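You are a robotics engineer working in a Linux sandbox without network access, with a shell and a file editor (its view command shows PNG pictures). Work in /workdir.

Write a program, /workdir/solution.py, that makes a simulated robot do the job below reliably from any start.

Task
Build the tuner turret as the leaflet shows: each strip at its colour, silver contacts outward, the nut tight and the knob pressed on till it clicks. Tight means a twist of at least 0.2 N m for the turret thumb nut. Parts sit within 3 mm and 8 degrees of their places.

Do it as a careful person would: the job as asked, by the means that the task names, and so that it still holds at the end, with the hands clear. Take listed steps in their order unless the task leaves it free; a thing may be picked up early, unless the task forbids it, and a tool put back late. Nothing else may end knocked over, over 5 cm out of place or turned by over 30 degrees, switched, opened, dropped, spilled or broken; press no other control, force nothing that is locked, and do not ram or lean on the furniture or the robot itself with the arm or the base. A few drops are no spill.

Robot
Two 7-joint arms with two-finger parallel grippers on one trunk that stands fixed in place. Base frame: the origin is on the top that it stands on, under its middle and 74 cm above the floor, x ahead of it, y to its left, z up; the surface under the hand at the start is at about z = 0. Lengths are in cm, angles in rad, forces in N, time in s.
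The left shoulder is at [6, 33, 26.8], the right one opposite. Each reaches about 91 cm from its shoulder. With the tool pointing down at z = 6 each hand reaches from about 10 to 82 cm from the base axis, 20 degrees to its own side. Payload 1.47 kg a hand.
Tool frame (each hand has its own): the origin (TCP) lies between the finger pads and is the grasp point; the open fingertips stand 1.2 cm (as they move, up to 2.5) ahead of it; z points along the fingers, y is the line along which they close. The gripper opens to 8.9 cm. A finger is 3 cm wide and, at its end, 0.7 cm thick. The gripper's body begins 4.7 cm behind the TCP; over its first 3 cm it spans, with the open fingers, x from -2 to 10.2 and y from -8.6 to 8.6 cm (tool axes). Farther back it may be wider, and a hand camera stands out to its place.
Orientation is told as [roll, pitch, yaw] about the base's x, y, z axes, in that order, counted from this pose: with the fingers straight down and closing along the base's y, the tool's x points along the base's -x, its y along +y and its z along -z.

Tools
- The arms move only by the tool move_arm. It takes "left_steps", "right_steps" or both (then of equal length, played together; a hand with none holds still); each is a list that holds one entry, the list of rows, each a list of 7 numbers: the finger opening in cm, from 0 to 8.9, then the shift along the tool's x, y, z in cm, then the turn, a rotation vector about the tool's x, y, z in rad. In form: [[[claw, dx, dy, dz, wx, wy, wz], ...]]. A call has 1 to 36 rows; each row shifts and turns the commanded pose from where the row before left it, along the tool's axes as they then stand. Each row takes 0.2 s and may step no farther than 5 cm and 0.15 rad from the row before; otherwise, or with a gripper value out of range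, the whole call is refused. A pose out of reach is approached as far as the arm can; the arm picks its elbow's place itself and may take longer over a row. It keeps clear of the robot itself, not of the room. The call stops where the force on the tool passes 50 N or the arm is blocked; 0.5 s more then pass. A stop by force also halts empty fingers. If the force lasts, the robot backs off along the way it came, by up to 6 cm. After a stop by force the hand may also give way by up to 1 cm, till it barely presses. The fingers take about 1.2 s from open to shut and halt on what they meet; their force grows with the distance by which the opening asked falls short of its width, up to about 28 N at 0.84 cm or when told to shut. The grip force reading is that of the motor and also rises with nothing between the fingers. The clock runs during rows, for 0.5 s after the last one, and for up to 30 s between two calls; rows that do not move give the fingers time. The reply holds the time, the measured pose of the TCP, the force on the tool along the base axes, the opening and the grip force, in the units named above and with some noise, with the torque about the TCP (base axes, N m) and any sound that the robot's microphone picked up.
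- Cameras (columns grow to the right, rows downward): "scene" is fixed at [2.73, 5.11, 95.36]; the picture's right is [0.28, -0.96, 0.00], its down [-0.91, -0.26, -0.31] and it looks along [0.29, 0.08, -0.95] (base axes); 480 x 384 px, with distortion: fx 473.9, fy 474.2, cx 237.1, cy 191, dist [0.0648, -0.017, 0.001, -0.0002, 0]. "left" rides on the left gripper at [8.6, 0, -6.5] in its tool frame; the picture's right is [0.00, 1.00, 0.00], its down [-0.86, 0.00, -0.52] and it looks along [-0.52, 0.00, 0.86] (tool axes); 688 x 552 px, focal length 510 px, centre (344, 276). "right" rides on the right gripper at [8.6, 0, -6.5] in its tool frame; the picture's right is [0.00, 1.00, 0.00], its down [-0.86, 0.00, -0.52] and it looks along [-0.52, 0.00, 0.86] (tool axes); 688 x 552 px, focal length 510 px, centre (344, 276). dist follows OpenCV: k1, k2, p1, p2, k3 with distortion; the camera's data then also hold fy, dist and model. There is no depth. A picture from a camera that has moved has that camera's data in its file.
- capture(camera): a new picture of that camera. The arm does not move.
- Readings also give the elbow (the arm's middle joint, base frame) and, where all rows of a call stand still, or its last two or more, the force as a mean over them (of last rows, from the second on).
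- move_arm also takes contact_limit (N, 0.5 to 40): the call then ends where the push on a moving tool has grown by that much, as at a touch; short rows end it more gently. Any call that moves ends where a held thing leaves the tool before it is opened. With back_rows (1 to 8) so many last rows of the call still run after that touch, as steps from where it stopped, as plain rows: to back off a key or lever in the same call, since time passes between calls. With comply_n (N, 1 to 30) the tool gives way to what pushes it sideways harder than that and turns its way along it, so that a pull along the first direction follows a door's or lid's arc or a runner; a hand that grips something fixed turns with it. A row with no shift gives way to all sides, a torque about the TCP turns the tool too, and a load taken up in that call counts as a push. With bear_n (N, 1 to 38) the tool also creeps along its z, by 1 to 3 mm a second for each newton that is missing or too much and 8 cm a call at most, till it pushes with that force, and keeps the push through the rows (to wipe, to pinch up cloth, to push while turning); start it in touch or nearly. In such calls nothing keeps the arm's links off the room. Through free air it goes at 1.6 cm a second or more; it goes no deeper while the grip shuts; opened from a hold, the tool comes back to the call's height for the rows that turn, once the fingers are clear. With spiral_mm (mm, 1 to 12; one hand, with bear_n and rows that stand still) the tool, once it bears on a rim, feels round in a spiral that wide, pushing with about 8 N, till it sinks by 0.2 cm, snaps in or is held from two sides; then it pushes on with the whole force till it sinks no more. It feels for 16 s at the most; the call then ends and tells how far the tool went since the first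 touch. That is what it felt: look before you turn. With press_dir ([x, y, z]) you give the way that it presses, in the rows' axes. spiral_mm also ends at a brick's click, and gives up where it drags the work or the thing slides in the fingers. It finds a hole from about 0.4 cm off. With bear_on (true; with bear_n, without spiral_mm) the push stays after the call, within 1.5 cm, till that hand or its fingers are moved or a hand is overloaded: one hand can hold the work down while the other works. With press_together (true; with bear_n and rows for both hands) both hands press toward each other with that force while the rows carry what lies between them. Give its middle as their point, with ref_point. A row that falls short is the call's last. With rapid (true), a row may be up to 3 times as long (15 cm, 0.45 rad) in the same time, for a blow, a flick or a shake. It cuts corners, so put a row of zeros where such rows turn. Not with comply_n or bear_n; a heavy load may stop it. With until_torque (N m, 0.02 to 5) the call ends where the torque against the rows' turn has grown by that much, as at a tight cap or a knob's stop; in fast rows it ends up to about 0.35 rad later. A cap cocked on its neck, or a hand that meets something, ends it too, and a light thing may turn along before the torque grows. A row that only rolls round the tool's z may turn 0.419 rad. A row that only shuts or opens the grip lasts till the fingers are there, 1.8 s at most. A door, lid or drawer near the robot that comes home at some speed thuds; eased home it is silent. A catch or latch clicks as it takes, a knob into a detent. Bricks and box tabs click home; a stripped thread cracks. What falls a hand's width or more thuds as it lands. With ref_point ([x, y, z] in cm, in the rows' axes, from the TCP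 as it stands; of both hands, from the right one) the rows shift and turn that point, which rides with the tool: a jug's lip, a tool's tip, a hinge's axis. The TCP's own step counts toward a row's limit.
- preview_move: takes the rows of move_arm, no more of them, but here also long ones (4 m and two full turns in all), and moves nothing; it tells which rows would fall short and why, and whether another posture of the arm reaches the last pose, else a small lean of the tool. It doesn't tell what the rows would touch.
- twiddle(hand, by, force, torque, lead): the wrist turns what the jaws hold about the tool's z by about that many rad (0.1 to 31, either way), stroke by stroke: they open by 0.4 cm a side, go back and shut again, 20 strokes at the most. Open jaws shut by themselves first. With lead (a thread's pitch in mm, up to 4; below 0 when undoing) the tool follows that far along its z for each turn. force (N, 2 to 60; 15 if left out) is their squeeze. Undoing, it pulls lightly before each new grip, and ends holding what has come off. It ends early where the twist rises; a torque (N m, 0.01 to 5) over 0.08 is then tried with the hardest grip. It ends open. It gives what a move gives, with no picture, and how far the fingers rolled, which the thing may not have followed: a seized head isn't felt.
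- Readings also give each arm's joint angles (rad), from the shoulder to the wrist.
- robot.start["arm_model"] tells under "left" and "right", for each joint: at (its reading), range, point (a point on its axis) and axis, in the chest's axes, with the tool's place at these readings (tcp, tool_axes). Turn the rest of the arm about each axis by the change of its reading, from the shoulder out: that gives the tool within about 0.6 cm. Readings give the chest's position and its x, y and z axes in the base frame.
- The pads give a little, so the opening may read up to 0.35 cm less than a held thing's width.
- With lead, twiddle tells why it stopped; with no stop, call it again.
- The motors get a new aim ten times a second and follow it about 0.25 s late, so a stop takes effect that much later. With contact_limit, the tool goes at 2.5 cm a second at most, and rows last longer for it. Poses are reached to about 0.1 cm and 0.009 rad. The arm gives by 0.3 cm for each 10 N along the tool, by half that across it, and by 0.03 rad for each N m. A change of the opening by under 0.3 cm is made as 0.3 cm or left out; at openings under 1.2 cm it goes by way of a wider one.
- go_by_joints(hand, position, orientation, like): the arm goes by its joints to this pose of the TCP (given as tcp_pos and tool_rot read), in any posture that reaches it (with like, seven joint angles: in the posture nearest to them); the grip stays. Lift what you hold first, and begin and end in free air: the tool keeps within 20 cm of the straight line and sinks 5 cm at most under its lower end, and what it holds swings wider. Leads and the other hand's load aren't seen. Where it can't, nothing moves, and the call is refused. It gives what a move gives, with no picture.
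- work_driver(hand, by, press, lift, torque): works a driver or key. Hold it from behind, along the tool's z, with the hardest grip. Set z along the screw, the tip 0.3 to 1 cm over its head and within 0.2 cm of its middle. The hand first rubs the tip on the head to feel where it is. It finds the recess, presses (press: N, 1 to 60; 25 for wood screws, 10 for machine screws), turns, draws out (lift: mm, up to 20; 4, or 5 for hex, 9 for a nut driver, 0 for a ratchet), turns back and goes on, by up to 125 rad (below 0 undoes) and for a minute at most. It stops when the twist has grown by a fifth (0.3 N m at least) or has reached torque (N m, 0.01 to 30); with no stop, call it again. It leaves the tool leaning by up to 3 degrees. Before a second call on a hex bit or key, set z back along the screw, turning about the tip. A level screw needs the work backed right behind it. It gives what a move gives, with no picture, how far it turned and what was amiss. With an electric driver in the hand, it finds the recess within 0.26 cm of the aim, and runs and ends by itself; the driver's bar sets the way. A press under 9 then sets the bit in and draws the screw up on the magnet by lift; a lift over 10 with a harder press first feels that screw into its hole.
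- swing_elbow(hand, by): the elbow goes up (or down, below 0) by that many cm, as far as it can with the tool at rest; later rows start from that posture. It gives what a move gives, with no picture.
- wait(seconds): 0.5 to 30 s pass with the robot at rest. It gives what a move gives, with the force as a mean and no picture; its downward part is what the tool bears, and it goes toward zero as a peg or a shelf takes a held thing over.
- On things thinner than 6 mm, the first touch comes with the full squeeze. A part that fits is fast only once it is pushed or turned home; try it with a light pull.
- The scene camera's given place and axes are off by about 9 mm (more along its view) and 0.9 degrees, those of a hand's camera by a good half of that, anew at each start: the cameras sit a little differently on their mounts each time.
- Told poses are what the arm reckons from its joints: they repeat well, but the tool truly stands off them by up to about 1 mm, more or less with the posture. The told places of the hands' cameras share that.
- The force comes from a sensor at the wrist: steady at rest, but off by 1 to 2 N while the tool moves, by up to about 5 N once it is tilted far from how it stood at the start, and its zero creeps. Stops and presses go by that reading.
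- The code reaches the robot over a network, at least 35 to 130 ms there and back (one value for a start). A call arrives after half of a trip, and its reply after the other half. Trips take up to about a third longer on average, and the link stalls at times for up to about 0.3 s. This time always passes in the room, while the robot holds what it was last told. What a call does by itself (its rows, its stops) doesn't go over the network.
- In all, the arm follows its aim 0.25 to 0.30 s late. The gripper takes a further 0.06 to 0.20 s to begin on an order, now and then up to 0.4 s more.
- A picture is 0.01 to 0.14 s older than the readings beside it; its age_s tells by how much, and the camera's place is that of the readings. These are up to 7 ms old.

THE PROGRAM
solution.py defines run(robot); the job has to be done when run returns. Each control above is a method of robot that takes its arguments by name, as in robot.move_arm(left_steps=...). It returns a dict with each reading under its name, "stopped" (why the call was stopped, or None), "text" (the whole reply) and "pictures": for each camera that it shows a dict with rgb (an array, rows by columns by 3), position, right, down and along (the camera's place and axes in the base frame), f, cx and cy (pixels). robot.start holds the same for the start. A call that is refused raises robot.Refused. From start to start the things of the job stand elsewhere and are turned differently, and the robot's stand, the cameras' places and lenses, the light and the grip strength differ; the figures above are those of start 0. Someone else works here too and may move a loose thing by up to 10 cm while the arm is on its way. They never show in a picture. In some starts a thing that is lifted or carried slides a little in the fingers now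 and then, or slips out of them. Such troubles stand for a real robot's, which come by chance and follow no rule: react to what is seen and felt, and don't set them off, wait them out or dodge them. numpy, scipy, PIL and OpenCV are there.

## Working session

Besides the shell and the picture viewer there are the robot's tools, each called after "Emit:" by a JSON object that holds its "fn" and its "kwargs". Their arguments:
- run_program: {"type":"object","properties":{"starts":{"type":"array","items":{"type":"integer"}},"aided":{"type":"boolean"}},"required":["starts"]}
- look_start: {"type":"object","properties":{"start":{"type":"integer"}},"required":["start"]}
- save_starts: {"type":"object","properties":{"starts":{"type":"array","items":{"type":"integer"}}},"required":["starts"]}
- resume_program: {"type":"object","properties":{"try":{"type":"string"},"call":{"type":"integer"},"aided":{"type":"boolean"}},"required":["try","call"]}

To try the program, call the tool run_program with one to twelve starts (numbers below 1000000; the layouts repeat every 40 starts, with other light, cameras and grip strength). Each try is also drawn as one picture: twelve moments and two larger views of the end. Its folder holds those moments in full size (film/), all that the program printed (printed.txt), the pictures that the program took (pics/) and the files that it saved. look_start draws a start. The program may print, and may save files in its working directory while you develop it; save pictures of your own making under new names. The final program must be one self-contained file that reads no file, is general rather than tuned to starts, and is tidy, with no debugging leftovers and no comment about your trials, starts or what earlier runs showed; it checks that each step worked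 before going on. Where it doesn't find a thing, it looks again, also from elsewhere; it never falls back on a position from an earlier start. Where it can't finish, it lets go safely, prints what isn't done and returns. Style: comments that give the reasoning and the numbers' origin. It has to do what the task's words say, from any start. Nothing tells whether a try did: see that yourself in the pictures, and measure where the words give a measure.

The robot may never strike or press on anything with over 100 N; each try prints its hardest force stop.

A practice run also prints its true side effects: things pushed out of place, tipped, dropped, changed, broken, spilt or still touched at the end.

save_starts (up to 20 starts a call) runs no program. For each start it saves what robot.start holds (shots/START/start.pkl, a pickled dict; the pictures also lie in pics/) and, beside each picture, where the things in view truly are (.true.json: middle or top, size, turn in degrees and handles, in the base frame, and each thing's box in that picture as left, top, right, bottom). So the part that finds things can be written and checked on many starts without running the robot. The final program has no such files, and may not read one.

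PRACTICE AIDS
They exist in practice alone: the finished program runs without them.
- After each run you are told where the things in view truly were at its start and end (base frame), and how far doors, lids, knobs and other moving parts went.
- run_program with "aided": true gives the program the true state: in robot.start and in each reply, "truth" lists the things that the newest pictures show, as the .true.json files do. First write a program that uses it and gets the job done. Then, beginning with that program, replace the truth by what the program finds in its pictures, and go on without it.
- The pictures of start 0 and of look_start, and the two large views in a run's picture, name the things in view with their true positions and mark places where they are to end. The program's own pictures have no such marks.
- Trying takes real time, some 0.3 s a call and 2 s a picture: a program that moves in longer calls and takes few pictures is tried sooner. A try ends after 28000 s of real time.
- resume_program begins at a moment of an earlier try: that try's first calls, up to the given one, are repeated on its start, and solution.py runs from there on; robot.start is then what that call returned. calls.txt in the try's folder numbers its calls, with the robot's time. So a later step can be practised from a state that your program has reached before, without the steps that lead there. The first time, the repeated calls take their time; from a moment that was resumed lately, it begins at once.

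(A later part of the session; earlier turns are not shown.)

Emit:
{"fn": "run_program", "kwargs": {"starts": [1012,1013,1014,1015,1016,1017,1018,1019,1020,1021,1022,1023]}}

```text
start 1012: the program ran to its end; ended at 1155 s after 668 calls; force stops 0; side effects: none; picture: runs/051_start1012/film.png
truly, at the start (base frame, cm): red channel strip middle [29.0, 25.1, 3.9], turned -75.0 degrees; orange channel strip middle [21.1, 35.4, 3.9], turned -75.0 degrees; yellow channel strip middle [27.0, 32.8, 3.9], turned -75.0 degrees; green channel strip middle [32.8, 30.2, 3.9], turned -75.0 degrees; blue channel strip middle [24.2, 23.8, 3.9], turned -75.0 degrees; purple channel strip middle [30.8, 38.0, 3.9], turned -75.0 degrees; grey channel strip middle [22.1, 31.5, 3.9], turned -75.0 degrees; white channel strip middle [28.0, 29.0, 3.9], turned -75.0 degrees; brown channel strip middle [33.9, 26.4, 3.9], turned -75.0 degrees; black channel strip middle [25.9, 36.7, 3.9], turned -75.0 degrees; pink channel strip middle [31.8, 34.1, 3.9], turned -75.0 degrees; teal channel strip middle [23.2, 27.7, 3.9], turned -75.0 degrees; retaining plate middle [31.7, -6.2, 0.7], turned -47.0 degrees; detent star middle [40.7, 9.9, 0.6], turned 31.0 degrees; nylon collar middle [8.5, 20.4, 0.5], turned -94.0 degrees; turret thumb nut middle [22.0, -10.7, 0.7], turned -155.0 degrees
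truly, at the end (base frame, cm): red channel strip middle [23.7, 7.9, 6.2], turned -89.0 degrees; orange channel strip middle [24.2, 9.6, 6.2], turned -119.0 degrees; yellow channel strip middle [25.3, 10.8, 6.2], turned -149.0 degrees; green channel strip middle [27.0, 11.3, 6.2], turned -178.0 degrees; blue channel strip middle [28.7, 10.8, 6.2], turned 149.0 degrees; purple channel strip middle [29.9, 9.6, 6.2], turned 121.0 degrees; grey channel strip middle [30.3, 7.9, 6.2], turned 90.0 degrees; white channel strip middle [29.9, 6.4, 6.2], turned 60.0 degrees; brown channel strip middle [28.6, 5.1, 6.2], turned 32.0 degrees; black channel strip middle [27.0, 4.6, 6.2], turned 3.0 degrees; pink channel strip middle [25.4, 5.1, 6.2], turned -30.0 degrees; teal channel strip middle [24.1, 6.3, 6.2], turned -60.0 degrees; retaining plate middle [27.0, 7.9, 10.4], turned -18.0 degrees; detent star middle [27.0, 7.9, 11.6], turned -1.0 degrees; nylon collar middle [27.0, 7.9, 12.7], turned 20.0 degrees; turret thumb nut middle [27.0, 8.0, 13.9], turned -171.0 degrees

start 1013: the program ran to its end; ended at 1075 s after 610 calls; force stops 0; side effects: none; picture: runs/051_start1013/film.png
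truly, at the start (base frame, cm): red channel strip middle [23.5, 38.9, 3.9], turned -85.0 degrees; orange channel strip middle [17.4, 50.4, 3.9], turned -85.0 degrees; yellow channel strip middle [22.7, 46.9, 3.9], turned -85.0 degrees; green channel strip middle [28.1, 43.4, 3.9], turned -85.0 degrees; blue channel strip middle [18.5, 38.4, 3.9], turned -85.0 degrees; purple channel strip middle [27.3, 51.3, 3.9], turned -85.0 degrees; grey channel strip middle [17.8, 46.4, 3.9], turned -85.0 degrees; white channel strip middle [23.1, 42.9, 3.9], turned -85.0 degrees; brown channel strip middle [28.5, 39.4, 3.9], turned -85.0 degrees; black channel strip middle [22.4, 50.9, 3.9], turned -85.0 degrees; pink channel strip middle [27.7, 47.3, 3.9], turned -85.0 degrees; teal channel strip middle [18.1, 42.4, 3.9], turned -85.0 degrees; retaining plate middle [42.0, 33.9, 0.7], turned -154.0 degrees; detent star middle [35.0, 14.9, 0.6], turned 142.0 degrees; channel knob middle [42.5, 19.9, 1.0], turned 52.0 degrees; ion trap middle [30.7, -6.5, 0.5], turned 0.0 degrees
truly, at the end (base frame, cm): red channel strip middle [23.7, 28.0, 6.2], turned -88.0 degrees; orange channel strip middle [24.1, 29.6, 6.2], turned -122.0 degrees; yellow channel strip middle [25.4, 30.9, 6.2], turned -149.0 degrees; green channel strip middle [27.0, 31.3, 6.2], turned 180.0 degrees; blue channel strip middle [28.7, 30.8, 6.2], turned 146.0 degrees; purple channel strip middle [29.9, 29.7, 6.2], turned 120.0 degrees; grey channel strip middle [30.3, 28.0, 6.2], turned 89.0 degrees; white channel strip middle [29.9, 26.3, 6.2], turned 60.0 degrees; brown channel strip middle [28.7, 25.1, 6.2], turned 29.0 degrees; retaining plate middle [27.0, 27.9, 10.4], turned -158.0 degrees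; detent star middle [27.1, 28.0, 11.6], turned 178.0 degrees; nylon collar middle [27.0, 28.0, 12.7], turned 67.0 degrees; turret thumb nut middle [27.0, 28.0, 13.9], turned 123.0 degrees; channel knob middle [27.0, 28.0, 15.8], turned 52.0 degrees

start 1014: the program ran to its end; ended at 1050 s after 605 calls; force stops 0; side effects: none; picture: runs/051_start1014/film.png
truly, at the start (base frame, cm): red channel strip middle [23.5, 21.1, 3.9], turned -97.0 degrees; orange channel strip middle [20.1, 33.7, 3.9], turned -97.0 degrees; yellow channel strip middle [24.6, 29.1, 3.9], turned -97.0 degrees; green channel strip middle [29.0, 24.5, 3.9], turned -97.0 degrees; blue channel strip middle [18.6, 21.8, 3.9], turned -97.0 degrees; purple channel strip middle [30.0, 32.4, 3.9], turned -97.0 degrees; grey channel strip middle [19.6, 29.7, 3.9], turned -97.0 degrees; white channel strip middle [24.0, 25.1, 3.9], turned -97.0 degrees; brown channel strip middle [28.5, 20.5, 3.9], turned -97.0 degrees; black channel strip middle [25.1, 33.0, 3.9], turned -97.0 degrees; pink channel strip middle [29.5, 28.4, 3.9], turned -97.0 degrees; teal channel strip middle [19.1, 25.8, 3.9], turned -97.0 degrees; retaining plate middle [21.8, -5.2, 0.7], turned -159.0 degrees; detent star middle [35.5, -7.7, 0.6], turned -94.0 degrees; nylon collar middle [42.7, -9.6, 0.5], turned 148.0 degrees; turret thumb nut middle [10.6, 4.5, 0.7], turned -26.0 degrees
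truly, at the end (base frame, cm): red channel strip middle [23.7, 8.0, 6.2], turned -88.0 degrees; orange channel strip middle [24.1, 9.6, 6.2], turned -121.0 degrees; yellow channel strip middle [25.4, 10.9, 6.2], turned -150.0 degrees; green channel strip middle [27.0, 11.3, 6.2], turned -178.0 degrees; blue channel strip middle [28.7, 10.9, 6.2], turned 151.0 degrees; purple channel strip middle [29.9, 9.7, 6.2], turned 121.0 degrees; grey channel strip middle [30.3, 8.0, 6.2], turned 90.0 degrees; white channel strip middle [29.8, 6.3, 6.2], turned 61.0 degrees; brown channel strip middle [28.6, 5.2, 6.2], turned 32.0 degrees; black channel strip middle [27.0, 4.7, 6.2], turned 0.0 degrees; pink channel strip middle [25.3, 5.1, 6.2], turned -31.0 degrees; teal channel strip middle [24.1, 6.4, 6.2], turned -60.0 degrees; retaining plate middle [27.0, 8.0, 10.4], turned -128.0 degrees; detent star middle [27.0, 8.0, 11.6], turned -61.0 degrees; channel knob middle [27.0, 8.0, 15.8], turned -117.0 degrees

start 1015: the program ran to its end; ended at 1118 s after 624 calls; force stops 0; side effects: none; picture: runs/051_start1015/film.png
truly, at the start (base frame, cm): red channel strip middle [27.4, 22.4, 3.9], turned -83.0 degrees; orange channel strip middle [21.0, 33.7, 3.9], turned -83.0 degrees; yellow channel strip middle [26.5, 30.3, 3.9], turned -83.0 degrees; green channel strip middle [31.9, 26.9, 3.9], turned -83.0 degrees; blue channel strip middle [22.4, 21.8, 3.9], turned -83.0 degrees; purple channel strip middle [31.0, 34.8, 3.9], turned -83.0 degrees; grey channel strip middle [21.5, 29.7, 3.9], turned -83.0 degrees; white channel strip middle [26.9, 26.3, 3.9], turned -83.0 degrees; brown channel strip middle [32.4, 22.9, 3.9], turned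 -83.0 degrees; black channel strip middle [26.0, 34.3, 3.9], turned -83.0 degrees; pink channel strip middle [31.4, 30.9, 3.9], turned -83.0 degrees; teal channel strip middle [22.0, 25.7, 3.9], turned -83.0 degrees; retaining plate middle [36.4, -6.7, 0.7], turned -3.0 degrees; detent star middle [29.2, -17.1, 0.6], turned -154.0 degrees; nylon collar middle [12.8, 19.9, 0.5], turned 59.0 degrees; turret thumb nut middle [24.7, -2.7, 0.7], turned -166.0 degrees
truly, at the end (base frame, cm): red channel strip middle [23.7, 8.0, 6.2], turned -89.0 degrees; orange channel strip middle [24.1, 9.7, 6.2], turned -120.0 degrees; yellow channel strip middle [25.3, 10.8, 6.2], turned -150.0 degrees; green channel strip middle [27.0, 11.3, 6.2], turned -179.0 degrees; blue channel strip middle [28.6, 10.8, 6.2], turned 150.0 degrees; purple channel strip middle [29.8, 9.6, 6.2], turned 119.0 degrees; grey channel strip middle [30.3, 8.0, 6.2], turned 93.0 degrees; white channel strip middle [29.8, 6.4, 6.2], turned 60.0 degrees; brown channel strip middle [28.6, 5.1, 6.2], turned 31.0 degrees; black channel strip middle [27.0, 4.7, 6.2], turned 2.0 degrees; pink channel strip middle [25.4, 5.1, 6.2], turned -30.0 degrees; teal channel strip middle [24.1, 6.3, 6.2], turned -60.0 degrees; retaining plate middle [27.0, 8.0, 10.4], turned 26.0 degrees; detent star middle [27.0, 8.0, 11.6], turned -121.0 degrees; nylon collar middle [27.0, 7.9, 12.7], turned 83.0 degrees; turret thumb nut middle [27.0, 8.0, 13.9], turned 179.0 degrees

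start 1016: the program ran to its end; ended at 1136 s after 633 calls; force stops 0; side effects: none; picture: runs/051_start1016/film.png
truly, at the start (base frame, cm): red channel strip middle [30.1, 17.5, 3.9], turned -85.0 degrees; orange channel strip middle [24.2, 29.0, 3.9], turned -85.0 degrees; yellow channel strip middle [29.5, 25.5, 3.9], turned -85.0 degrees; green channel strip middle [34.8, 21.9, 3.9], turned -85.0 degrees; blue channel strip middle [25.1, 17.1, 3.9], turned -85.0 degrees; purple channel strip middle [34.1, 29.9, 3.9], turned -85.0 degrees; grey channel strip middle [24.5, 25.1, 3.9], turned -85.0 degrees; white channel strip middle [29.8, 21.5, 3.9], turned -85.0 degrees; brown channel strip middle [35.1, 17.9, 3.9], turned -85.0 degrees; black channel strip middle [29.1, 29.5, 3.9], turned -85.0 degrees; pink channel strip middle [34.4, 25.9, 3.9], turned -85.0 degrees; teal channel strip middle [24.8, 21.1, 3.9], turned -85.0 degrees; retaining plate middle [10.2, -1.3, 0.7], turned -94.0 degrees; detent star middle [39.7, -26.1, 0.6], turned -23.0 degrees; nylon collar middle [27.3, -8.2, 0.5], turned -124.0 degrees; turret thumb nut middle [19.0, -7.5, 0.7], turned -151.0 degrees
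truly, at the end (base frame, cm): red channel strip middle [18.7, 2.9, 6.2], turned -90.0 degrees; orange channel strip middle [19.1, 4.6, 6.2], turned -120.0 degrees; yellow channel strip middle [20.3, 5.8, 6.2], turned -152.0 degrees; green channel strip middle [22.0, 6.3, 6.2], turned 180.0 degrees; blue channel strip middle [23.7, 5.8, 6.2], turned 150.0 degrees; purple channel strip middle [24.9, 4.6, 6.2], turned 120.0 degrees; grey channel strip middle [25.3, 3.0, 6.2], turned 91.0 degrees; white channel strip middle [24.8, 1.4, 6.2], turned 61.0 degrees; brown channel strip middle [23.6, 0.2, 6.2], turned 29.0 degrees; black channel strip middle [22.0, -0.3, 6.2], turned 0.0 degrees; pink channel strip middle [20.4, 0.1, 6.2], turned -30.0 degrees; teal channel strip middle [19.1, 1.4, 6.2], turned -58.0 degrees; retaining plate middle [22.0, 3.0, 10.4], turned -68.0 degrees; detent star middle [22.0, 3.0, 11.6], turned 30.0 degrees; turret thumb nut middle [22.0, 3.0, 13.9], turned -167.0 degrees; channel knob middle [22.0, 3.0, 15.8], turned 141.0 degrees

start 1017: the program ran to its end; ended at 1088 s after 624 calls; force stops 0; side effects: none; picture: runs/051_start1017/film.png
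truly, at the start (base frame, cm): red channel strip middle [23.2, 16.2, 3.9], turned -106.0 degrees; orange channel strip middle [21.6, 29.1, 3.9], turned -106.0 degrees; yellow channel strip middle [25.4, 23.9, 3.9], turned -106.0 degrees; green channel strip middle [29.1, 18.6, 3.9], turned -106.0 degrees; blue channel strip middle [18.4, 17.5, 3.9], turned -106.0 degrees; purple channel strip middle [31.2, 26.3, 3.9], turned -106.0 degrees; grey channel strip middle [20.5, 25.2, 3.9], turned -106.0 degrees; white channel strip middle [24.3, 20.0, 3.9], turned -106.0 degrees; brown channel strip middle [28.0, 14.8, 3.9], turned -106.0 degrees; black channel strip middle [26.4, 27.7, 3.9], turned -106.0 degrees; pink channel strip middle [30.2, 22.5, 3.9], turned -106.0 degrees; teal channel strip middle [19.5, 21.4, 3.9], turned -106.0 degrees; retaining plate middle [36.1, -16.8, 0.7], turned 155.0 degrees; detent star middle [36.8, 0.0, 0.6], turned -126.0 degrees; nylon collar middle [5.9, 12.1, 0.5], turned 4.0 degrees; turret thumb nut middle [8.2, -14.5, 0.7], turned -51.0 degrees
truly, at the end (base frame, cm): red channel strip middle [18.7, 3.0, 6.2], turned -90.0 degrees; orange channel strip middle [19.2, 4.6, 6.2], turned -120.0 degrees; yellow channel strip middle [20.4, 5.9, 6.2], turned -150.0 degrees; green channel strip middle [22.0, 6.3, 6.2], turned -179.0 degrees; blue channel strip middle [23.6, 5.9, 6.2], turned 149.0 degrees; purple channel strip middle [24.8, 4.6, 6.2], turned 119.0 degrees; grey channel strip middle [25.3, 3.0, 6.2], turned 88.0 degrees; white channel strip middle [24.8, 1.3, 6.2], turned 60.0 degrees; brown channel strip middle [23.6, 0.2, 6.2], turned 30.0 degrees; black channel strip middle [22.0, -0.3, 6.2], turned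 0.0 degrees; pink channel strip middle [20.3, 0.2, 6.2], turned -31.0 degrees; teal channel strip middle [19.1, 1.3, 6.2], turned -61.0 degrees; retaining plate middle [22.0, 3.0, 10.4], turned -173.0 degrees; detent star middle [22.0, 3.0, 11.6], turned -120.0 degrees; channel knob middle [22.0, 3.0, 15.8], turned -22.0 degrees

start 1018: the program ran to its end; ended at 1041 s after 603 calls; force stops 0; side effects: none; picture: runs/051_start1018/film.png
truly, at the start (base frame, cm): red channel strip middle [31.9, 21.9, 3.9], turned -76.0 degrees; orange channel strip middle [24.2, 32.3, 3.9], turned -76.0 degrees; yellow channel strip middle [30.0, 29.6, 3.9], turned -76.0 degrees; green channel strip middle [35.8, 26.9, 3.9], turned -76.0 degrees; blue channel strip middle [27.0, 20.7, 3.9], turned -76.0 degrees; purple channel strip middle [33.9, 34.7, 3.9], turned -76.0 degrees; grey channel strip middle [25.1, 28.5, 3.9], turned -76.0 degrees; white channel strip middle [30.9, 25.8, 3.9], turned -76.0 degrees; brown channel strip middle [36.7, 23.0, 3.9], turned -76.0 degrees; black channel strip middle [29.0, 33.5, 3.9], turned -76.0 degrees; pink channel strip middle [34.8, 30.8, 3.9], turned -76.0 degrees; teal channel strip middle [26.1, 24.6, 3.9], turned -76.0 degrees; retaining plate middle [32.2, -18.2, 0.7], turned 69.0 degrees; detent star middle [38.3, 2.8, 0.6], turned -98.0 degrees; nylon collar middle [39.8, -4.4, 0.5], turned -132.0 degrees; turret thumb nut middle [20.8, -9.0, 0.7], turned -158.0 degrees
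truly, at the end (base frame, cm): red channel strip middle [23.7, 8.0, 6.2], turned -90.0 degrees; orange channel strip middle [24.2, 9.6, 6.2], turned -120.0 degrees; yellow channel strip middle [25.3, 10.9, 6.2], turned -149.0 degrees; green channel strip middle [27.0, 11.3, 6.2], turned 178.0 degrees; blue channel strip middle [28.6, 10.9, 6.2], turned 150.0 degrees; purple channel strip middle [29.9, 9.6, 6.2], turned 120.0 degrees; grey channel strip middle [30.3, 8.0, 6.2], turned 90.0 degrees; white channel strip middle [29.8, 6.4, 6.2], turned 60.0 degrees; brown channel strip middle [28.7, 5.1, 6.2], turned 30.0 degrees; black channel strip middle [27.0, 4.7, 6.2], turned 1.0 degrees; pink channel strip middle [25.4, 5.1, 6.2], turned -32.0 degrees; teal channel strip middle [24.1, 6.4, 6.2], turned -57.0 degrees; retaining plate middle [27.0, 8.0, 10.4], turned 128.0 degrees; detent star middle [27.0, 8.0, 11.6], turned -91.0 degrees; nylon collar middle [27.0, 8.0, 12.7], turned -101.0 degrees; turret thumb nut middle [27.0, 8.0, 13.9], turned -173.0 degrees

start 1019: the program ran to its end; ended at 1015 s after 583 calls; force stops 0; side effects: none; picture: runs/051_start1019/film.png
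truly, at the start (base frame, cm): red channel strip middle [21.0, 20.9, 3.9], turned -100.0 degrees; yellow channel strip middle [22.5, 28.8, 3.9], turned -100.0 degrees; green channel strip middle [26.7, 23.9, 3.9], turned -100.0 degrees; blue channel strip middle [16.1, 21.8, 3.9], turned -100.0 degrees; purple channel strip middle [28.1, 31.8, 3.9], turned -100.0 degrees; grey channel strip middle [17.5, 29.7, 3.9], turned -100.0 degrees; white channel strip middle [21.8, 24.8, 3.9], turned -100.0 degrees; brown channel strip middle [26.0, 20.0, 3.9], turned -100.0 degrees; black channel strip middle [23.2, 32.7, 3.9], turned -100.0 degrees; pink channel strip middle [27.4, 27.9, 3.9], turned -100.0 degrees; teal channel strip middle [16.8, 25.7, 3.9], turned -100.0 degrees; retaining plate middle [32.9, -11.0, 0.7], turned 109.0 degrees; detent star middle [38.1, -3.5, 0.6], turned 89.0 degrees; nylon collar middle [28.2, -20.9, 0.5], turned -49.0 degrees; turret thumb nut middle [16.1, 11.4, 0.7], turned -57.0 degrees; channel knob middle [15.2, -5.6, 1.0], turned 0.0 degrees
truly, at the end (base frame, cm): red channel strip middle [23.7, 8.0, 6.2], turned -90.0 degrees; orange channel strip middle [24.2, 9.6, 6.2], turned -121.0 degrees; yellow channel strip middle [25.4, 10.9, 6.2], turned -148.0 degrees; green channel strip middle [27.0, 11.3, 6.2], turned -179.0 degrees; blue channel strip middle [28.6, 10.8, 6.2], turned 150.0 degrees; purple channel strip middle [29.9, 9.6, 6.2], turned 118.0 degrees; grey channel strip middle [30.3, 8.0, 6.2], turned 89.0 degrees; white channel strip middle [29.9, 6.4, 6.2], turned 59.0 degrees; brown channel strip middle [28.6, 5.1, 6.2], turned 30.0 degrees; black channel strip middle [27.0, 4.7, 6.2], turned 0.0 degrees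; pink channel strip middle [25.3, 5.2, 6.2], turned -32.0 degrees; teal channel strip middle [24.2, 6.4, 6.2], turned -60.0 degrees; retaining plate middle [27.0, 8.0, 10.4], turned 142.0 degrees; detent star middle [27.0, 7.9, 11.6], turned 119.0 degrees; nylon collar middle [27.0, 8.0, 12.7], turned -55.0 degrees; turret thumb nut middle [27.0, 8.0, 13.9], turned -74.0 degrees

start 1020: the program ran to its end; ended at 1075 s after 604 calls; force stops 0; side effects: none; picture: runs/051_start1020/film.png
truly, at the start (base frame, cm): red channel strip middle [23.9, 17.8, 3.9], turned -102.0 degrees; orange channel strip middle [21.5, 30.6, 3.9], turned -102.0 degrees; yellow channel strip middle [25.5, 25.6, 3.9], turned -102.0 degrees; green channel strip middle [29.6, 20.7, 3.9], turned -102.0 degrees; blue channel strip middle [19.0, 18.8, 3.9], turned -102.0 degrees; purple channel strip middle [31.2, 28.6, 3.9], turned -102.0 degrees; grey channel strip middle [20.6, 26.6, 3.9], turned -102.0 degrees; white channel strip middle [24.7, 21.7, 3.9], turned -102.0 degrees; brown channel strip middle [28.8, 16.8, 3.9], turned -102.0 degrees; black channel strip middle [26.3, 29.6, 3.9], turned -102.0 degrees; pink channel strip middle [30.4, 24.6, 3.9], turned -102.0 degrees; teal channel strip middle [19.8, 22.7, 3.9], turned -102.0 degrees; retaining plate middle [29.6, -17.4, 0.7], turned -5.0 degrees; detent star middle [34.8, 2.4, 0.6], turned 98.0 degrees; nylon collar middle [11.0, -3.3, 0.5], turned 100.0 degrees; turret thumb nut middle [20.6, -8.3, 0.7], turned -135.0 degrees
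truly, at the end (base frame, cm): red channel strip middle [18.7, 3.0, 6.2], turned -89.0 degrees; orange channel strip middle [19.2, 4.6, 6.2], turned -120.0 degrees; yellow channel strip middle [20.4, 5.9, 6.2], turned -150.0 degrees; green channel strip middle [22.0, 6.3, 6.2], turned -180.0 degrees; blue channel strip middle [23.7, 5.8, 6.2], turned 151.0 degrees; purple channel strip middle [24.8, 4.7, 6.2], turned 120.0 degrees; grey channel strip middle [25.3, 3.0, 6.2], turned 90.0 degrees; white channel strip middle [24.9, 1.4, 6.2], turned 60.0 degrees; brown channel strip middle [23.7, 0.2, 6.2], turned 31.0 degrees; black channel strip middle [22.0, -0.3, 6.2], turned 1.0 degrees; pink channel strip middle [20.3, 0.1, 6.2], turned -28.0 degrees; teal channel strip middle [19.1, 1.4, 6.2], turned -58.0 degrees; retaining plate middle [22.0, 3.0, 10.4], turned 23.0 degrees; detent star middle [22.0, 3.0, 11.6], turned 91.0 degrees; turret thumb nut middle [22.0, 3.0, 13.9], turned -149.0 degrees; channel knob middle [22.0, 3.0, 15.8], turned 60.0 degrees

start 1021: the program ran to its end; ended at 1069 s after 601 calls; force stops 0; side effects: none; picture: runs/051_start1021/film.png
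truly, at the start (base frame, cm): red channel strip middle [23.9, 14.3, 3.9], turned -96.0 degrees; orange channel strip middle [20.3, 26.8, 3.9], turned -96.0 degrees; yellow channel strip middle [24.8, 22.2, 3.9], turned -96.0 degrees; green channel strip middle [29.3, 17.7, 3.9], turned -96.0 degrees; blue channel strip middle [18.9, 14.8, 3.9], turned -96.0 degrees; purple channel strip middle [30.2, 25.6, 3.9], turned -96.0 degrees; grey channel strip middle [19.8, 22.8, 3.9], turned -96.0 degrees; white channel strip middle [24.3, 18.3, 3.9], turned -96.0 degrees; brown channel strip middle [28.9, 13.7, 3.9], turned -96.0 degrees; black channel strip middle [25.2, 26.2, 3.9], turned -96.0 degrees; pink channel strip middle [29.8, 21.7, 3.9], turned -96.0 degrees; teal channel strip middle [19.4, 18.8, 3.9], turned -96.0 degrees; retaining plate middle [37.4, -11.1, 0.7], turned 21.0 degrees; detent star middle [32.9, -18.8, 0.6], turned 175.0 degrees; nylon collar middle [17.7, -7.5, 0.5], turned 144.0 degrees; turret thumb nut middle [9.7, -7.5, 0.7], turned 137.0 degrees
truly, at the end (base frame, cm): red channel strip middle [18.7, 3.0, 6.2], turned -90.0 degrees; orange channel strip middle [19.1, 4.7, 6.2], turned -120.0 degrees; yellow channel strip middle [20.4, 5.8, 6.2], turned -152.0 degrees; green channel strip middle [22.0, 6.3, 6.2], turned 180.0 degrees; blue channel strip middle [23.6, 5.8, 6.2], turned 150.0 degrees; purple channel strip middle [24.9, 4.7, 6.2], turned 119.0 degrees; grey channel strip middle [25.3, 3.0, 6.2], turned 89.0 degrees; white channel strip middle [24.8, 1.3, 6.2], turned 62.0 degrees; brown channel strip middle [23.6, 0.1, 6.2], turned 30.0 degrees; black channel strip middle [22.0, -0.3, 6.2], turned -2.0 degrees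; pink channel strip middle [20.3, 0.2, 6.2], turned -28.0 degrees; teal channel strip middle [19.2, 1.4, 6.2], turned -59.0 degrees; retaining plate middle [22.0, 3.0, 10.4], turned 50.0 degrees; detent star middle [22.0, 3.0, 11.6], turned -151.0 degrees; nylon collar middle [22.0, 3.0, 12.7], turned 142.0 degrees; channel knob middle [22.0, 3.0, 15.8], turned -126.0 degrees

start 1022: the program ran to its end; ended at 1107 s after 619 calls; force stops 0; side effects: none; picture: runs/051_start1022/film.png
truly, at the start (base frame, cm): red channel strip middle [27.5, 18.0, 3.9], turned -79.0 degrees; orange channel strip middle [20.3, 28.8, 3.9], turned -79.0 degrees; yellow channel strip middle [26.0, 25.8, 3.9], turned -79.0 degrees; green channel strip middle [31.7, 22.8, 3.9], turned -79.0 degrees; blue channel strip middle [22.6, 17.0, 3.9], turned -79.0 degrees; purple channel strip middle [30.2, 30.7, 3.9], turned -79.0 degrees; grey channel strip middle [21.1, 24.9, 3.9], turned -79.0 degrees; white channel strip middle [26.7, 21.9, 3.9], turned -79.0 degrees; brown channel strip middle [32.4, 18.9, 3.9], turned -79.0 degrees; black channel strip middle [25.2, 29.7, 3.9], turned -79.0 degrees; pink channel strip middle [30.9, 26.8, 3.9], turned -79.0 degrees; teal channel strip middle [21.8, 21.0, 3.9], turned -79.0 degrees; retaining plate middle [25.1, -11.0, 0.7], turned 81.0 degrees; detent star middle [34.6, -11.9, 0.6], turned 97.0 degrees; nylon collar middle [37.9, -18.9, 0.5], turned -72.0 degrees; turret thumb nut middle [9.4, 2.8, 0.7], turned -23.0 degrees
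truly, at the end (base frame, cm): red channel strip middle [18.7, 3.0, 6.2], turned -90.0 degrees; orange channel strip middle [19.1, 4.6, 6.2], turned -121.0 degrees; yellow channel strip middle [20.3, 5.8, 6.2], turned -149.0 degrees; green channel strip middle [22.0, 6.3, 6.2], turned 178.0 degrees; blue channel strip middle [23.6, 5.8, 6.2], turned 150.0 degrees; purple channel strip middle [24.9, 4.7, 6.2], turned 121.0 degrees; grey channel strip middle [25.3, 3.0, 6.2], turned 92.0 degrees; white channel strip middle [24.9, 1.4, 6.2], turned 60.0 degrees; brown channel strip middle [23.7, 0.2, 6.2], turned 30.0 degrees; black channel strip middle [22.0, -0.3, 6.2], turned 0.0 degrees; pink channel strip middle [20.4, 0.1, 6.2], turned -30.0 degrees; teal channel strip middle [19.1, 1.3, 6.2], turned -59.0 degrees; retaining plate middle [22.0, 3.0, 10.4], turned 111.0 degrees; detent star middle [22.0, 3.0, 11.6], turned 120.0 degrees; nylon collar middle [22.0, 2.9, 12.7], turned -47.0 degrees; channel knob middle [22.0, 3.0, 15.8], turned 150.0 degrees

start 1023: the program ran to its end; ended at 1078 s after 597 calls; force stops 0; side effects: none; picture: runs/051_start1023/film.png
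truly, at the start (base frame, cm): red channel strip middle [23.2, 19.2, 3.9], turned -88.0 degrees; orange channel strip middle [17.8, 31.0, 3.9], turned -88.0 degrees; yellow channel strip middle [23.0, 27.2, 3.9], turned -88.0 degrees; green channel strip middle [28.1, 23.4, 3.9], turned -88.0 degrees; blue channel strip middle [18.2, 19.0, 3.9], turned -88.0 degrees; purple channel strip middle [27.8, 31.3, 3.9], turned -88.0 degrees; grey channel strip middle [18.0, 27.0, 3.9], turned -88.0 degrees; white channel strip middle [23.1, 23.2, 3.9], turned -88.0 degrees; brown channel strip middle [28.2, 19.4, 3.9], turned -88.0 degrees; black channel strip middle [22.8, 31.2, 3.9], turned -88.0 degrees; pink channel strip middle [28.0, 27.4, 3.9], turned -88.0 degrees; teal channel strip middle [18.1, 23.0, 3.9], turned -88.0 degrees; retaining plate middle [34.6, -7.0, 0.7], turned 159.0 degrees; detent star middle [44.9, 9.2, 0.6], turned 14.0 degrees; nylon collar middle [18.1, -8.0, 0.5], turned -4.0 degrees; turret thumb nut middle [4.4, 7.3, 0.7], turned 165.0 degrees
truly, at the end (base frame, cm): red channel strip middle [23.7, 8.0, 6.2], turned -90.0 degrees; orange channel strip middle [24.1, 9.7, 6.2], turned -117.0 degrees; yellow channel strip middle [25.3, 10.9, 6.2], turned -150.0 degrees; green channel strip middle [27.0, 11.3, 6.2], turned -179.0 degrees; blue channel strip middle [28.7, 10.8, 6.2], turned 150.0 degrees; purple channel strip middle [29.9, 9.6, 6.2], turned 120.0 degrees; grey channel strip middle [30.3, 8.0, 6.2], turned 92.0 degrees; white channel strip middle [29.8, 6.3, 6.2], turned 61.0 degrees; brown channel strip middle [28.7, 5.1, 6.2], turned 30.0 degrees; black channel strip middle [27.0, 4.7, 6.2], turned 2.0 degrees;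 pink channel strip middle [25.4, 5.2, 6.2], turned -30.0 degrees; teal channel strip middle [24.1, 6.3, 6.2], turned -60.0 degrees; retaining plate middle [27.0, 8.0, 10.4], turned -171.0 degrees; detent star middle [27.0, 8.0, 11.6], turned -1.0 degrees; nylon collar middle [27.0, 8.0, 12.7], turned -6.0 degrees; channel knob middle [27.0, 8.0, 15.8], turned 89.0 degrees
```

```bash
cd /workdir && ls -d runs/051* && cmp solution.py /tmp/final_v2.py && echo same && wc -l solution.py && ls runs/051_start1012 && ls runs/051_start1012/film | tail -5 && ls runs/051_start1012/pics | tail -6
```

```text
runs/051_start1012
runs/051_start1013
runs/051_start1014
runs/051_start1015
runs/051_start1016
runs/051_start1017
runs/051_start1018
runs/051_start1019
runs/051_start1020
runs/051_start1021
runs/051_start1022
runs/051_start1023
same
2332 solution.py
calls.txt
film
film.png
pics
printed.txt
solution.py
07_534s.png
08_701s.png
09_868s.png
10_1018s.png
11_1155s.png
701_right.json
701_right.png
710_right.json
710_right.png
720_right.json
720_right.png
```

```bash
cd /workdir && python - <<'E'
import glob,os
from PIL import Image, ImageDraw
runs=sorted(glob.glob('runs/051_*'))
ims=[]
for r in runs:
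    p=sorted(glob.glob(r+'/film/*.png'))[-1]
    im=Image.open(p).convert('RGB'); print(r,p,im.size, repr(open(r+'/printed.txt').read()[:100]))
    ims.append((r,im))
w,h=ims[0][1].size
s=480/w
W,H=480,int(h*s)
M=Image.new('RGB',(W*4,H*3))
for i,(r,im) in enumerate(ims):
    im=im.resize((W,H)); ImageDraw.Draw(im).text((4,4),r[-4:],fill=(255,255,0)); M.paste(im,((i%4)*W,(i//4)*H))
M.save('/tmp/m051_film.png')
ims=[]
for r in runs:
    p=sorted(glob.glob(r+'/pics/*.png'))[-1]
    ims.append((r,Image.open(p).convert('RGB')))
W,H=480,385
M=Image.new('RGB',(W*4,H*3))
for i,(r,im) in enumerate(ims):
    im=im.resize((W,H)); ImageDraw.Draw(im).text((4,4),r[-4:],fill=(255,255,0)); M.paste(im,((i%4)*W,(i//4)*H))
M.save('/tmp/m051_pics.png')
E
```

```text
runs/051_start1012 runs/051_start1012/film/11_1155s.png (640, 400) ''
runs/051_start1013 runs/051_start1013/film/11_1075s.png (640, 400) ''
runs/051_start1014 runs/051_start1014/film/11_1050s.png (640, 400) ''
runs/051_start1015 runs/051_start1015/film/11_1118s.png (640, 400) ''
runs/051_start1016 runs/051_start1016/film/11_1136s.png (640, 400) ''
runs/051_start1017 runs/051_start1017/film/11_1088s.png (640, 400) ''
runs/051_start1018 runs/051_start1018/film/11_1041s.png (640, 400) ''
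runs/051_start1019 runs/051_start1019/film/11_1015s.png (640, 400) ''
runs/051_start1020 runs/051_start1020/film/11_1075s.png (640, 400) ''
runs/051_start1021 runs/051_start1021/film/11_1069s.png (640, 400) ''
runs/051_start1022 runs/051_start1022/film/11_1107s.png (640, 400) ''
runs/051_start1023 runs/051_start1023/film/11_1078s.png (640, 400) ''
```

View /tmp/m051_film.png

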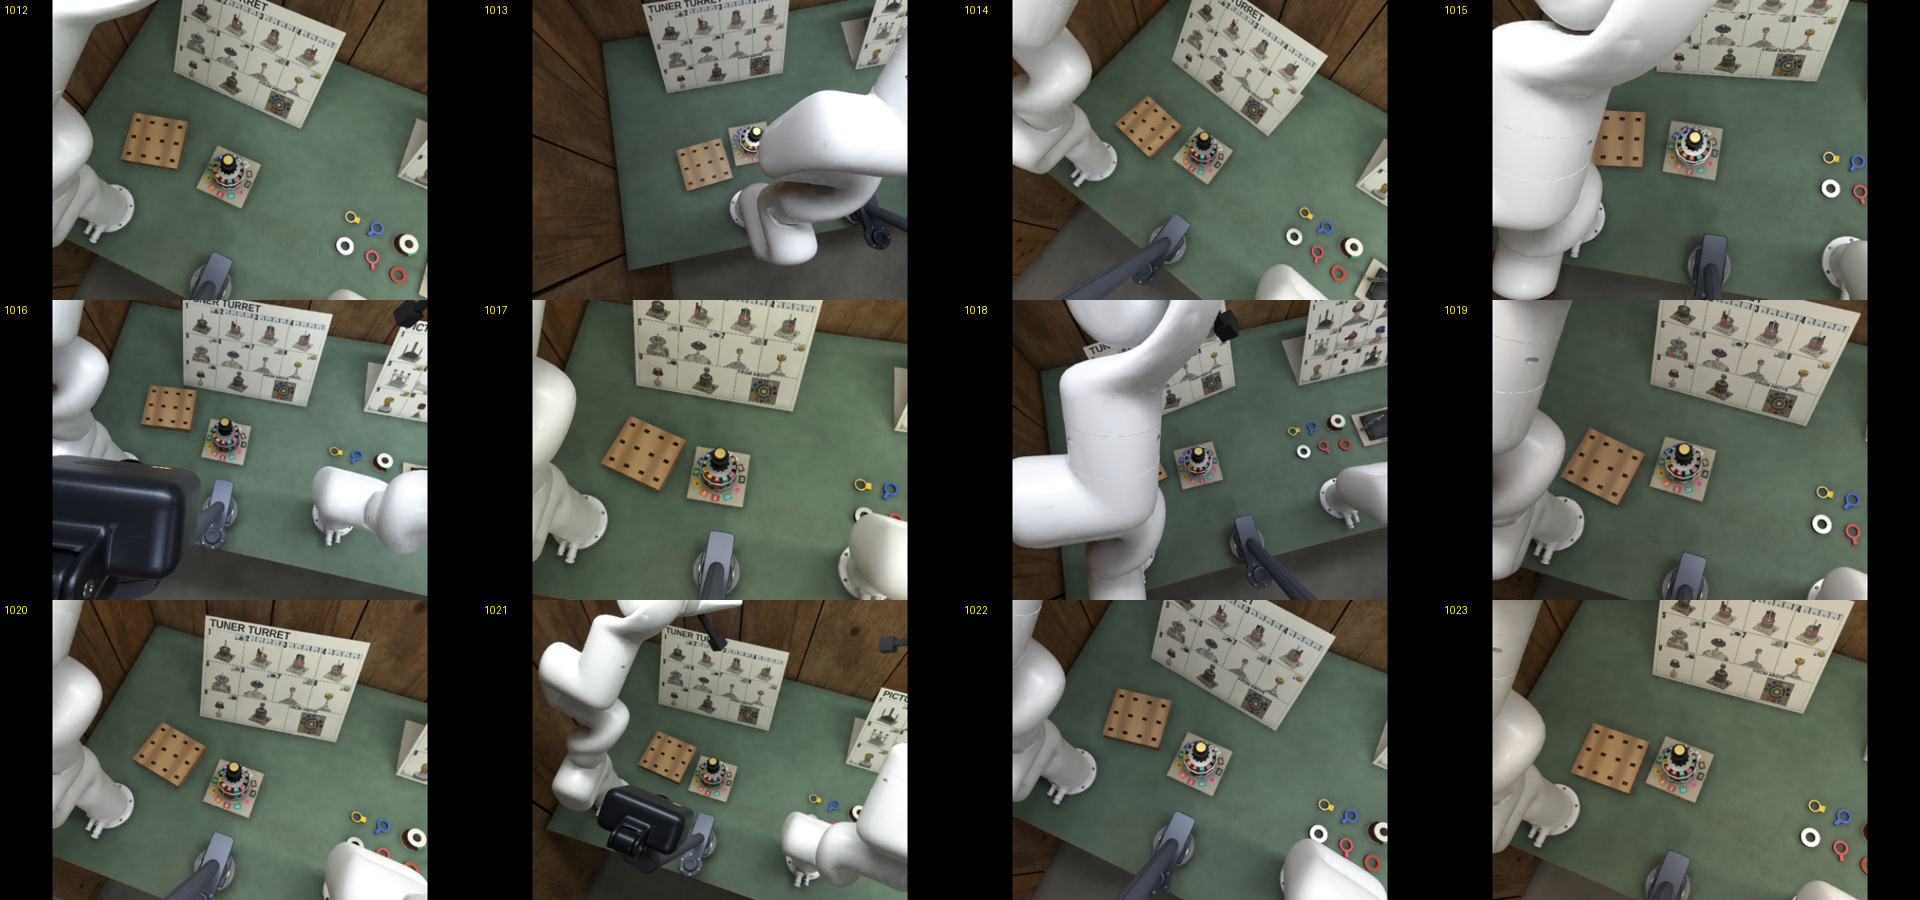

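View /tmp/m051_pics.png

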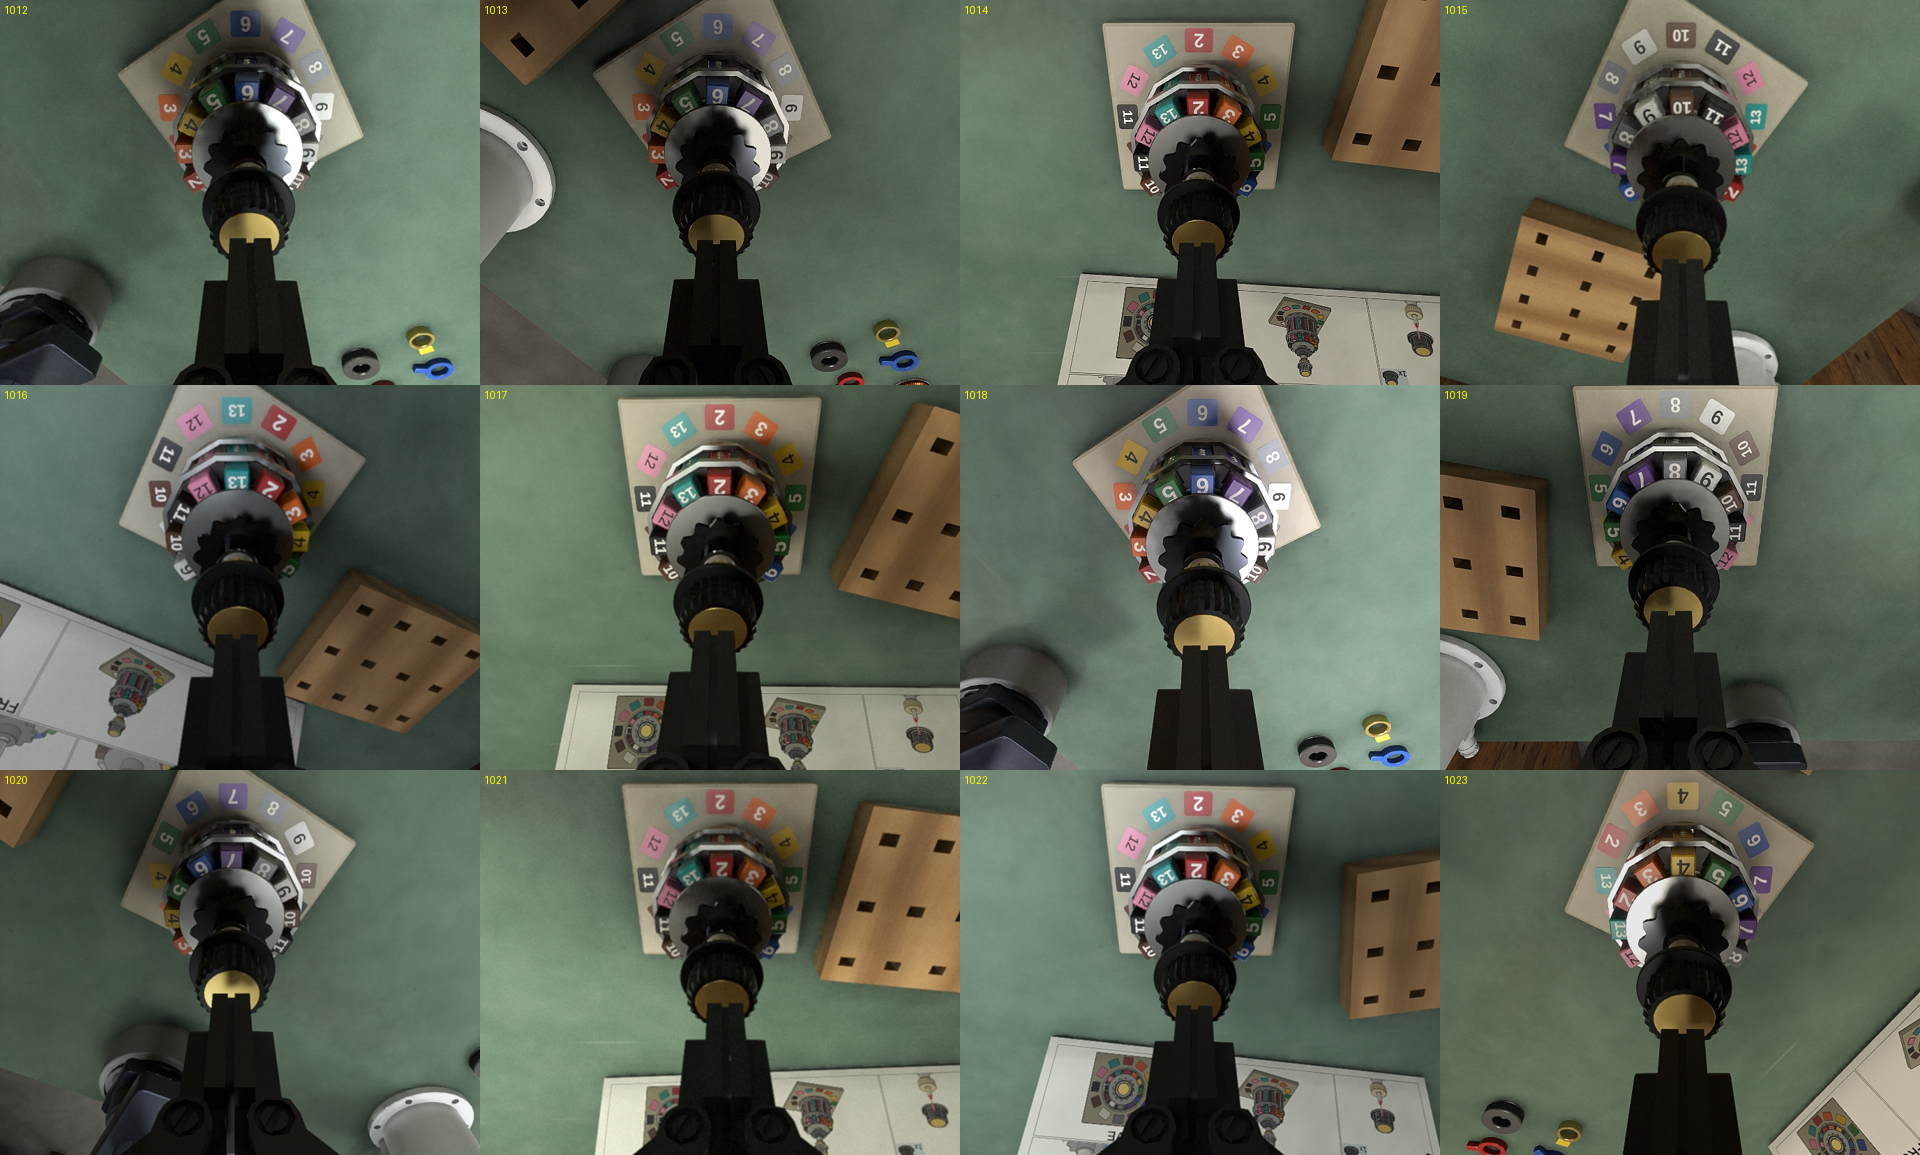

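View /workdir/runs/051_start1012/film.png

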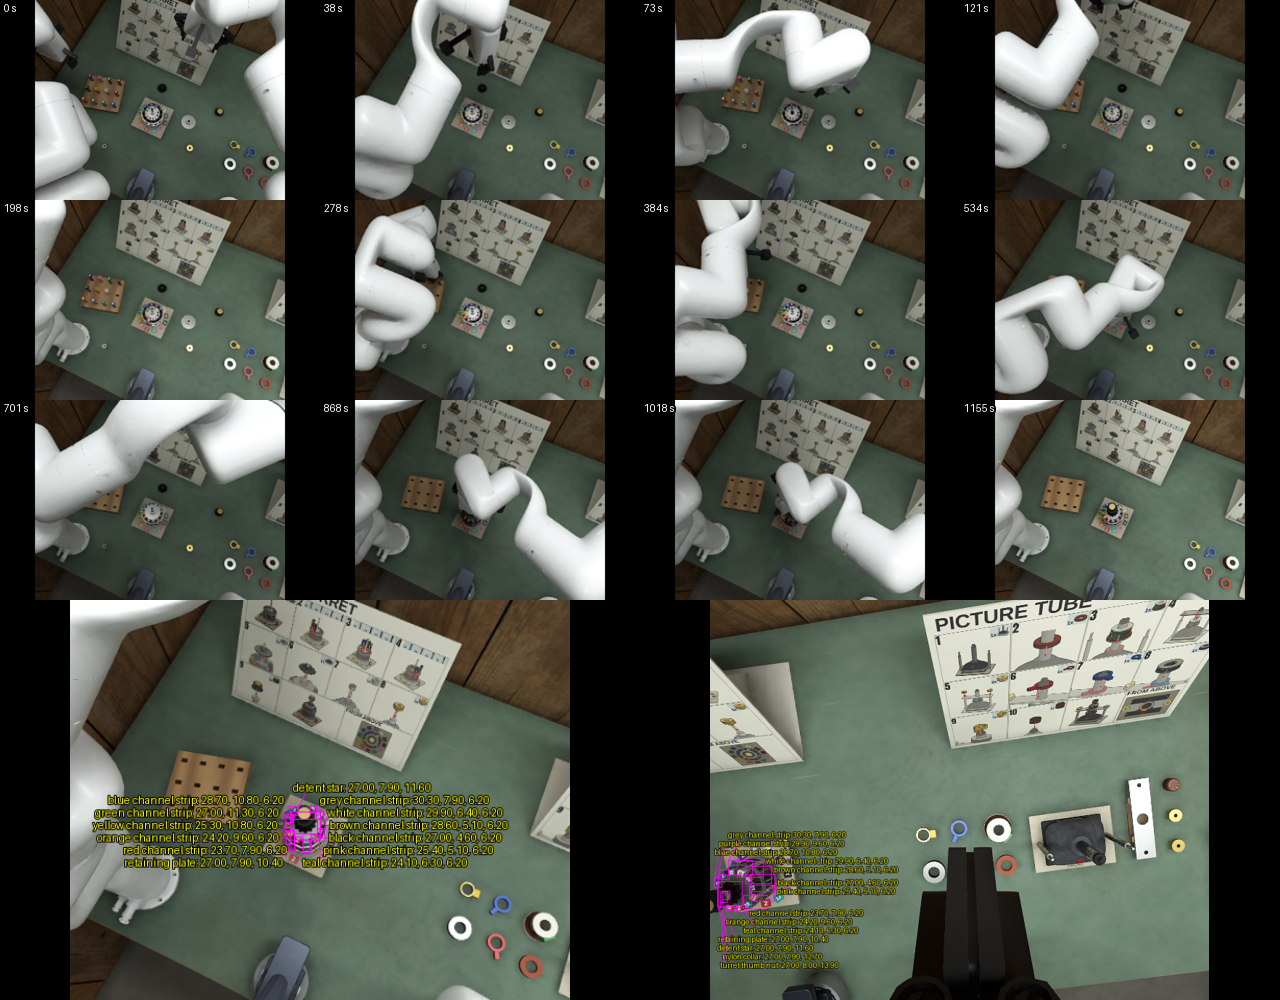

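```bash
cd /workdir && head -c 1200 runs/051_start1012/calls.txt; echo; echo ...; for r in runs/051_*; do echo "$r calls=$(wc -l < $r/calls.txt) $(grep -ciE 'thud|left the|slip|drop|crack' $r/calls.txt) same=$(cmp -s $r/solution.py solution.py && echo yes || echo no)"; done; cat runs/051_*/calls.txt | sed -E 's/[-0-9.]+/N/g' | cut -c1-110 | sort | uniq -c | sort -rn | head -30
```

```text
1 1.6 s go_by_joints
2 2.8 s go_by_joints
3 4.0 s go_by_joints
4 5.1 s go_by_joints
5 6.2 s go_by_joints
6 7.2 s go_by_joints
7 8.7 s go_by_joints
8 9.9 s go_by_joints
9 10.8 s go_by_joints
10 11.5 s move_arm
11 12.6 s go_by_joints
12 13.6 s go_by_joints
13 14.7 s wait
14 14.7 s capture
15 16.5 s go_by_joints
16 17.6 s wait
17 17.6 s capture
18 19.0 s go_by_joints
19 20.1 s go_by_joints
20 20.9 s move_arm
21 22.2 s go_by_joints
22 23.4 s go_by_joints
23 24.6 s go_by_joints
24 25.6 s wait
25 25.7 s capture
26 32.3 s go_by_joints
27 33.3 s wait
28 33.4 s capture
29 36.8 s move_arm
30 38.3 s go_by_joints
31 39.3 s go_by_joints
32 41.0 s go_by_joints
33 42.6 s go_by_joints
34 44.3 s go_by_joints
35 46.0 s go_by_joints
36 47.6 s go_by_joints
37 49.3 s go_by_joints
38 50.3 s wait
39 50.4 s capture
40 52.0 s go_by_joints
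41 53.5 s go_by_joints
42 54.6 s wait
43 54.6 s capture
44 56.3 s go_by_joints
45 58.0 s go_by_joints
46 59.0 s wait
47 59.1 s capture
48 60.8 s go_by_joints
49 62.5 s go_by_joints
50 63.5 s wait
51 63.5 s capture
52 65.5 s go_by_joints
53 66.6 s go_by_joints
54 67.3 s go_by_joints
55 68.4 s wait
56 68.4 s capture
57 71.6 s go_by_joints
58 72.8 s go_by_joints
59 74.0 s go
...
runs/051_start1012 calls=668 0 same=yes
runs/051_start1013 calls=610 0 same=yes
runs/051_start1014 calls=605 0 same=yes
runs/051_start1015 calls=624 0 same=yes
runs/051_start1016 calls=633 0 same=yes
runs/051_start1017 calls=623 0 same=yes
runs/051_start1018 calls=603 0 same=yes
runs/051_start1019 calls=583 0 same=yes
runs/051_start1020 calls=604 0 same=yes
runs/051_start1021 calls=601 0 same=yes
runs/051_start1022 calls=619 0 same=yes
runs/051_start1023 calls=597 0 same=yes
   3327 N N s move_arm
   2103 N N s go_by_joints
    874 N N s wait
    874 N N s capture
    192 N N s twiddle
```

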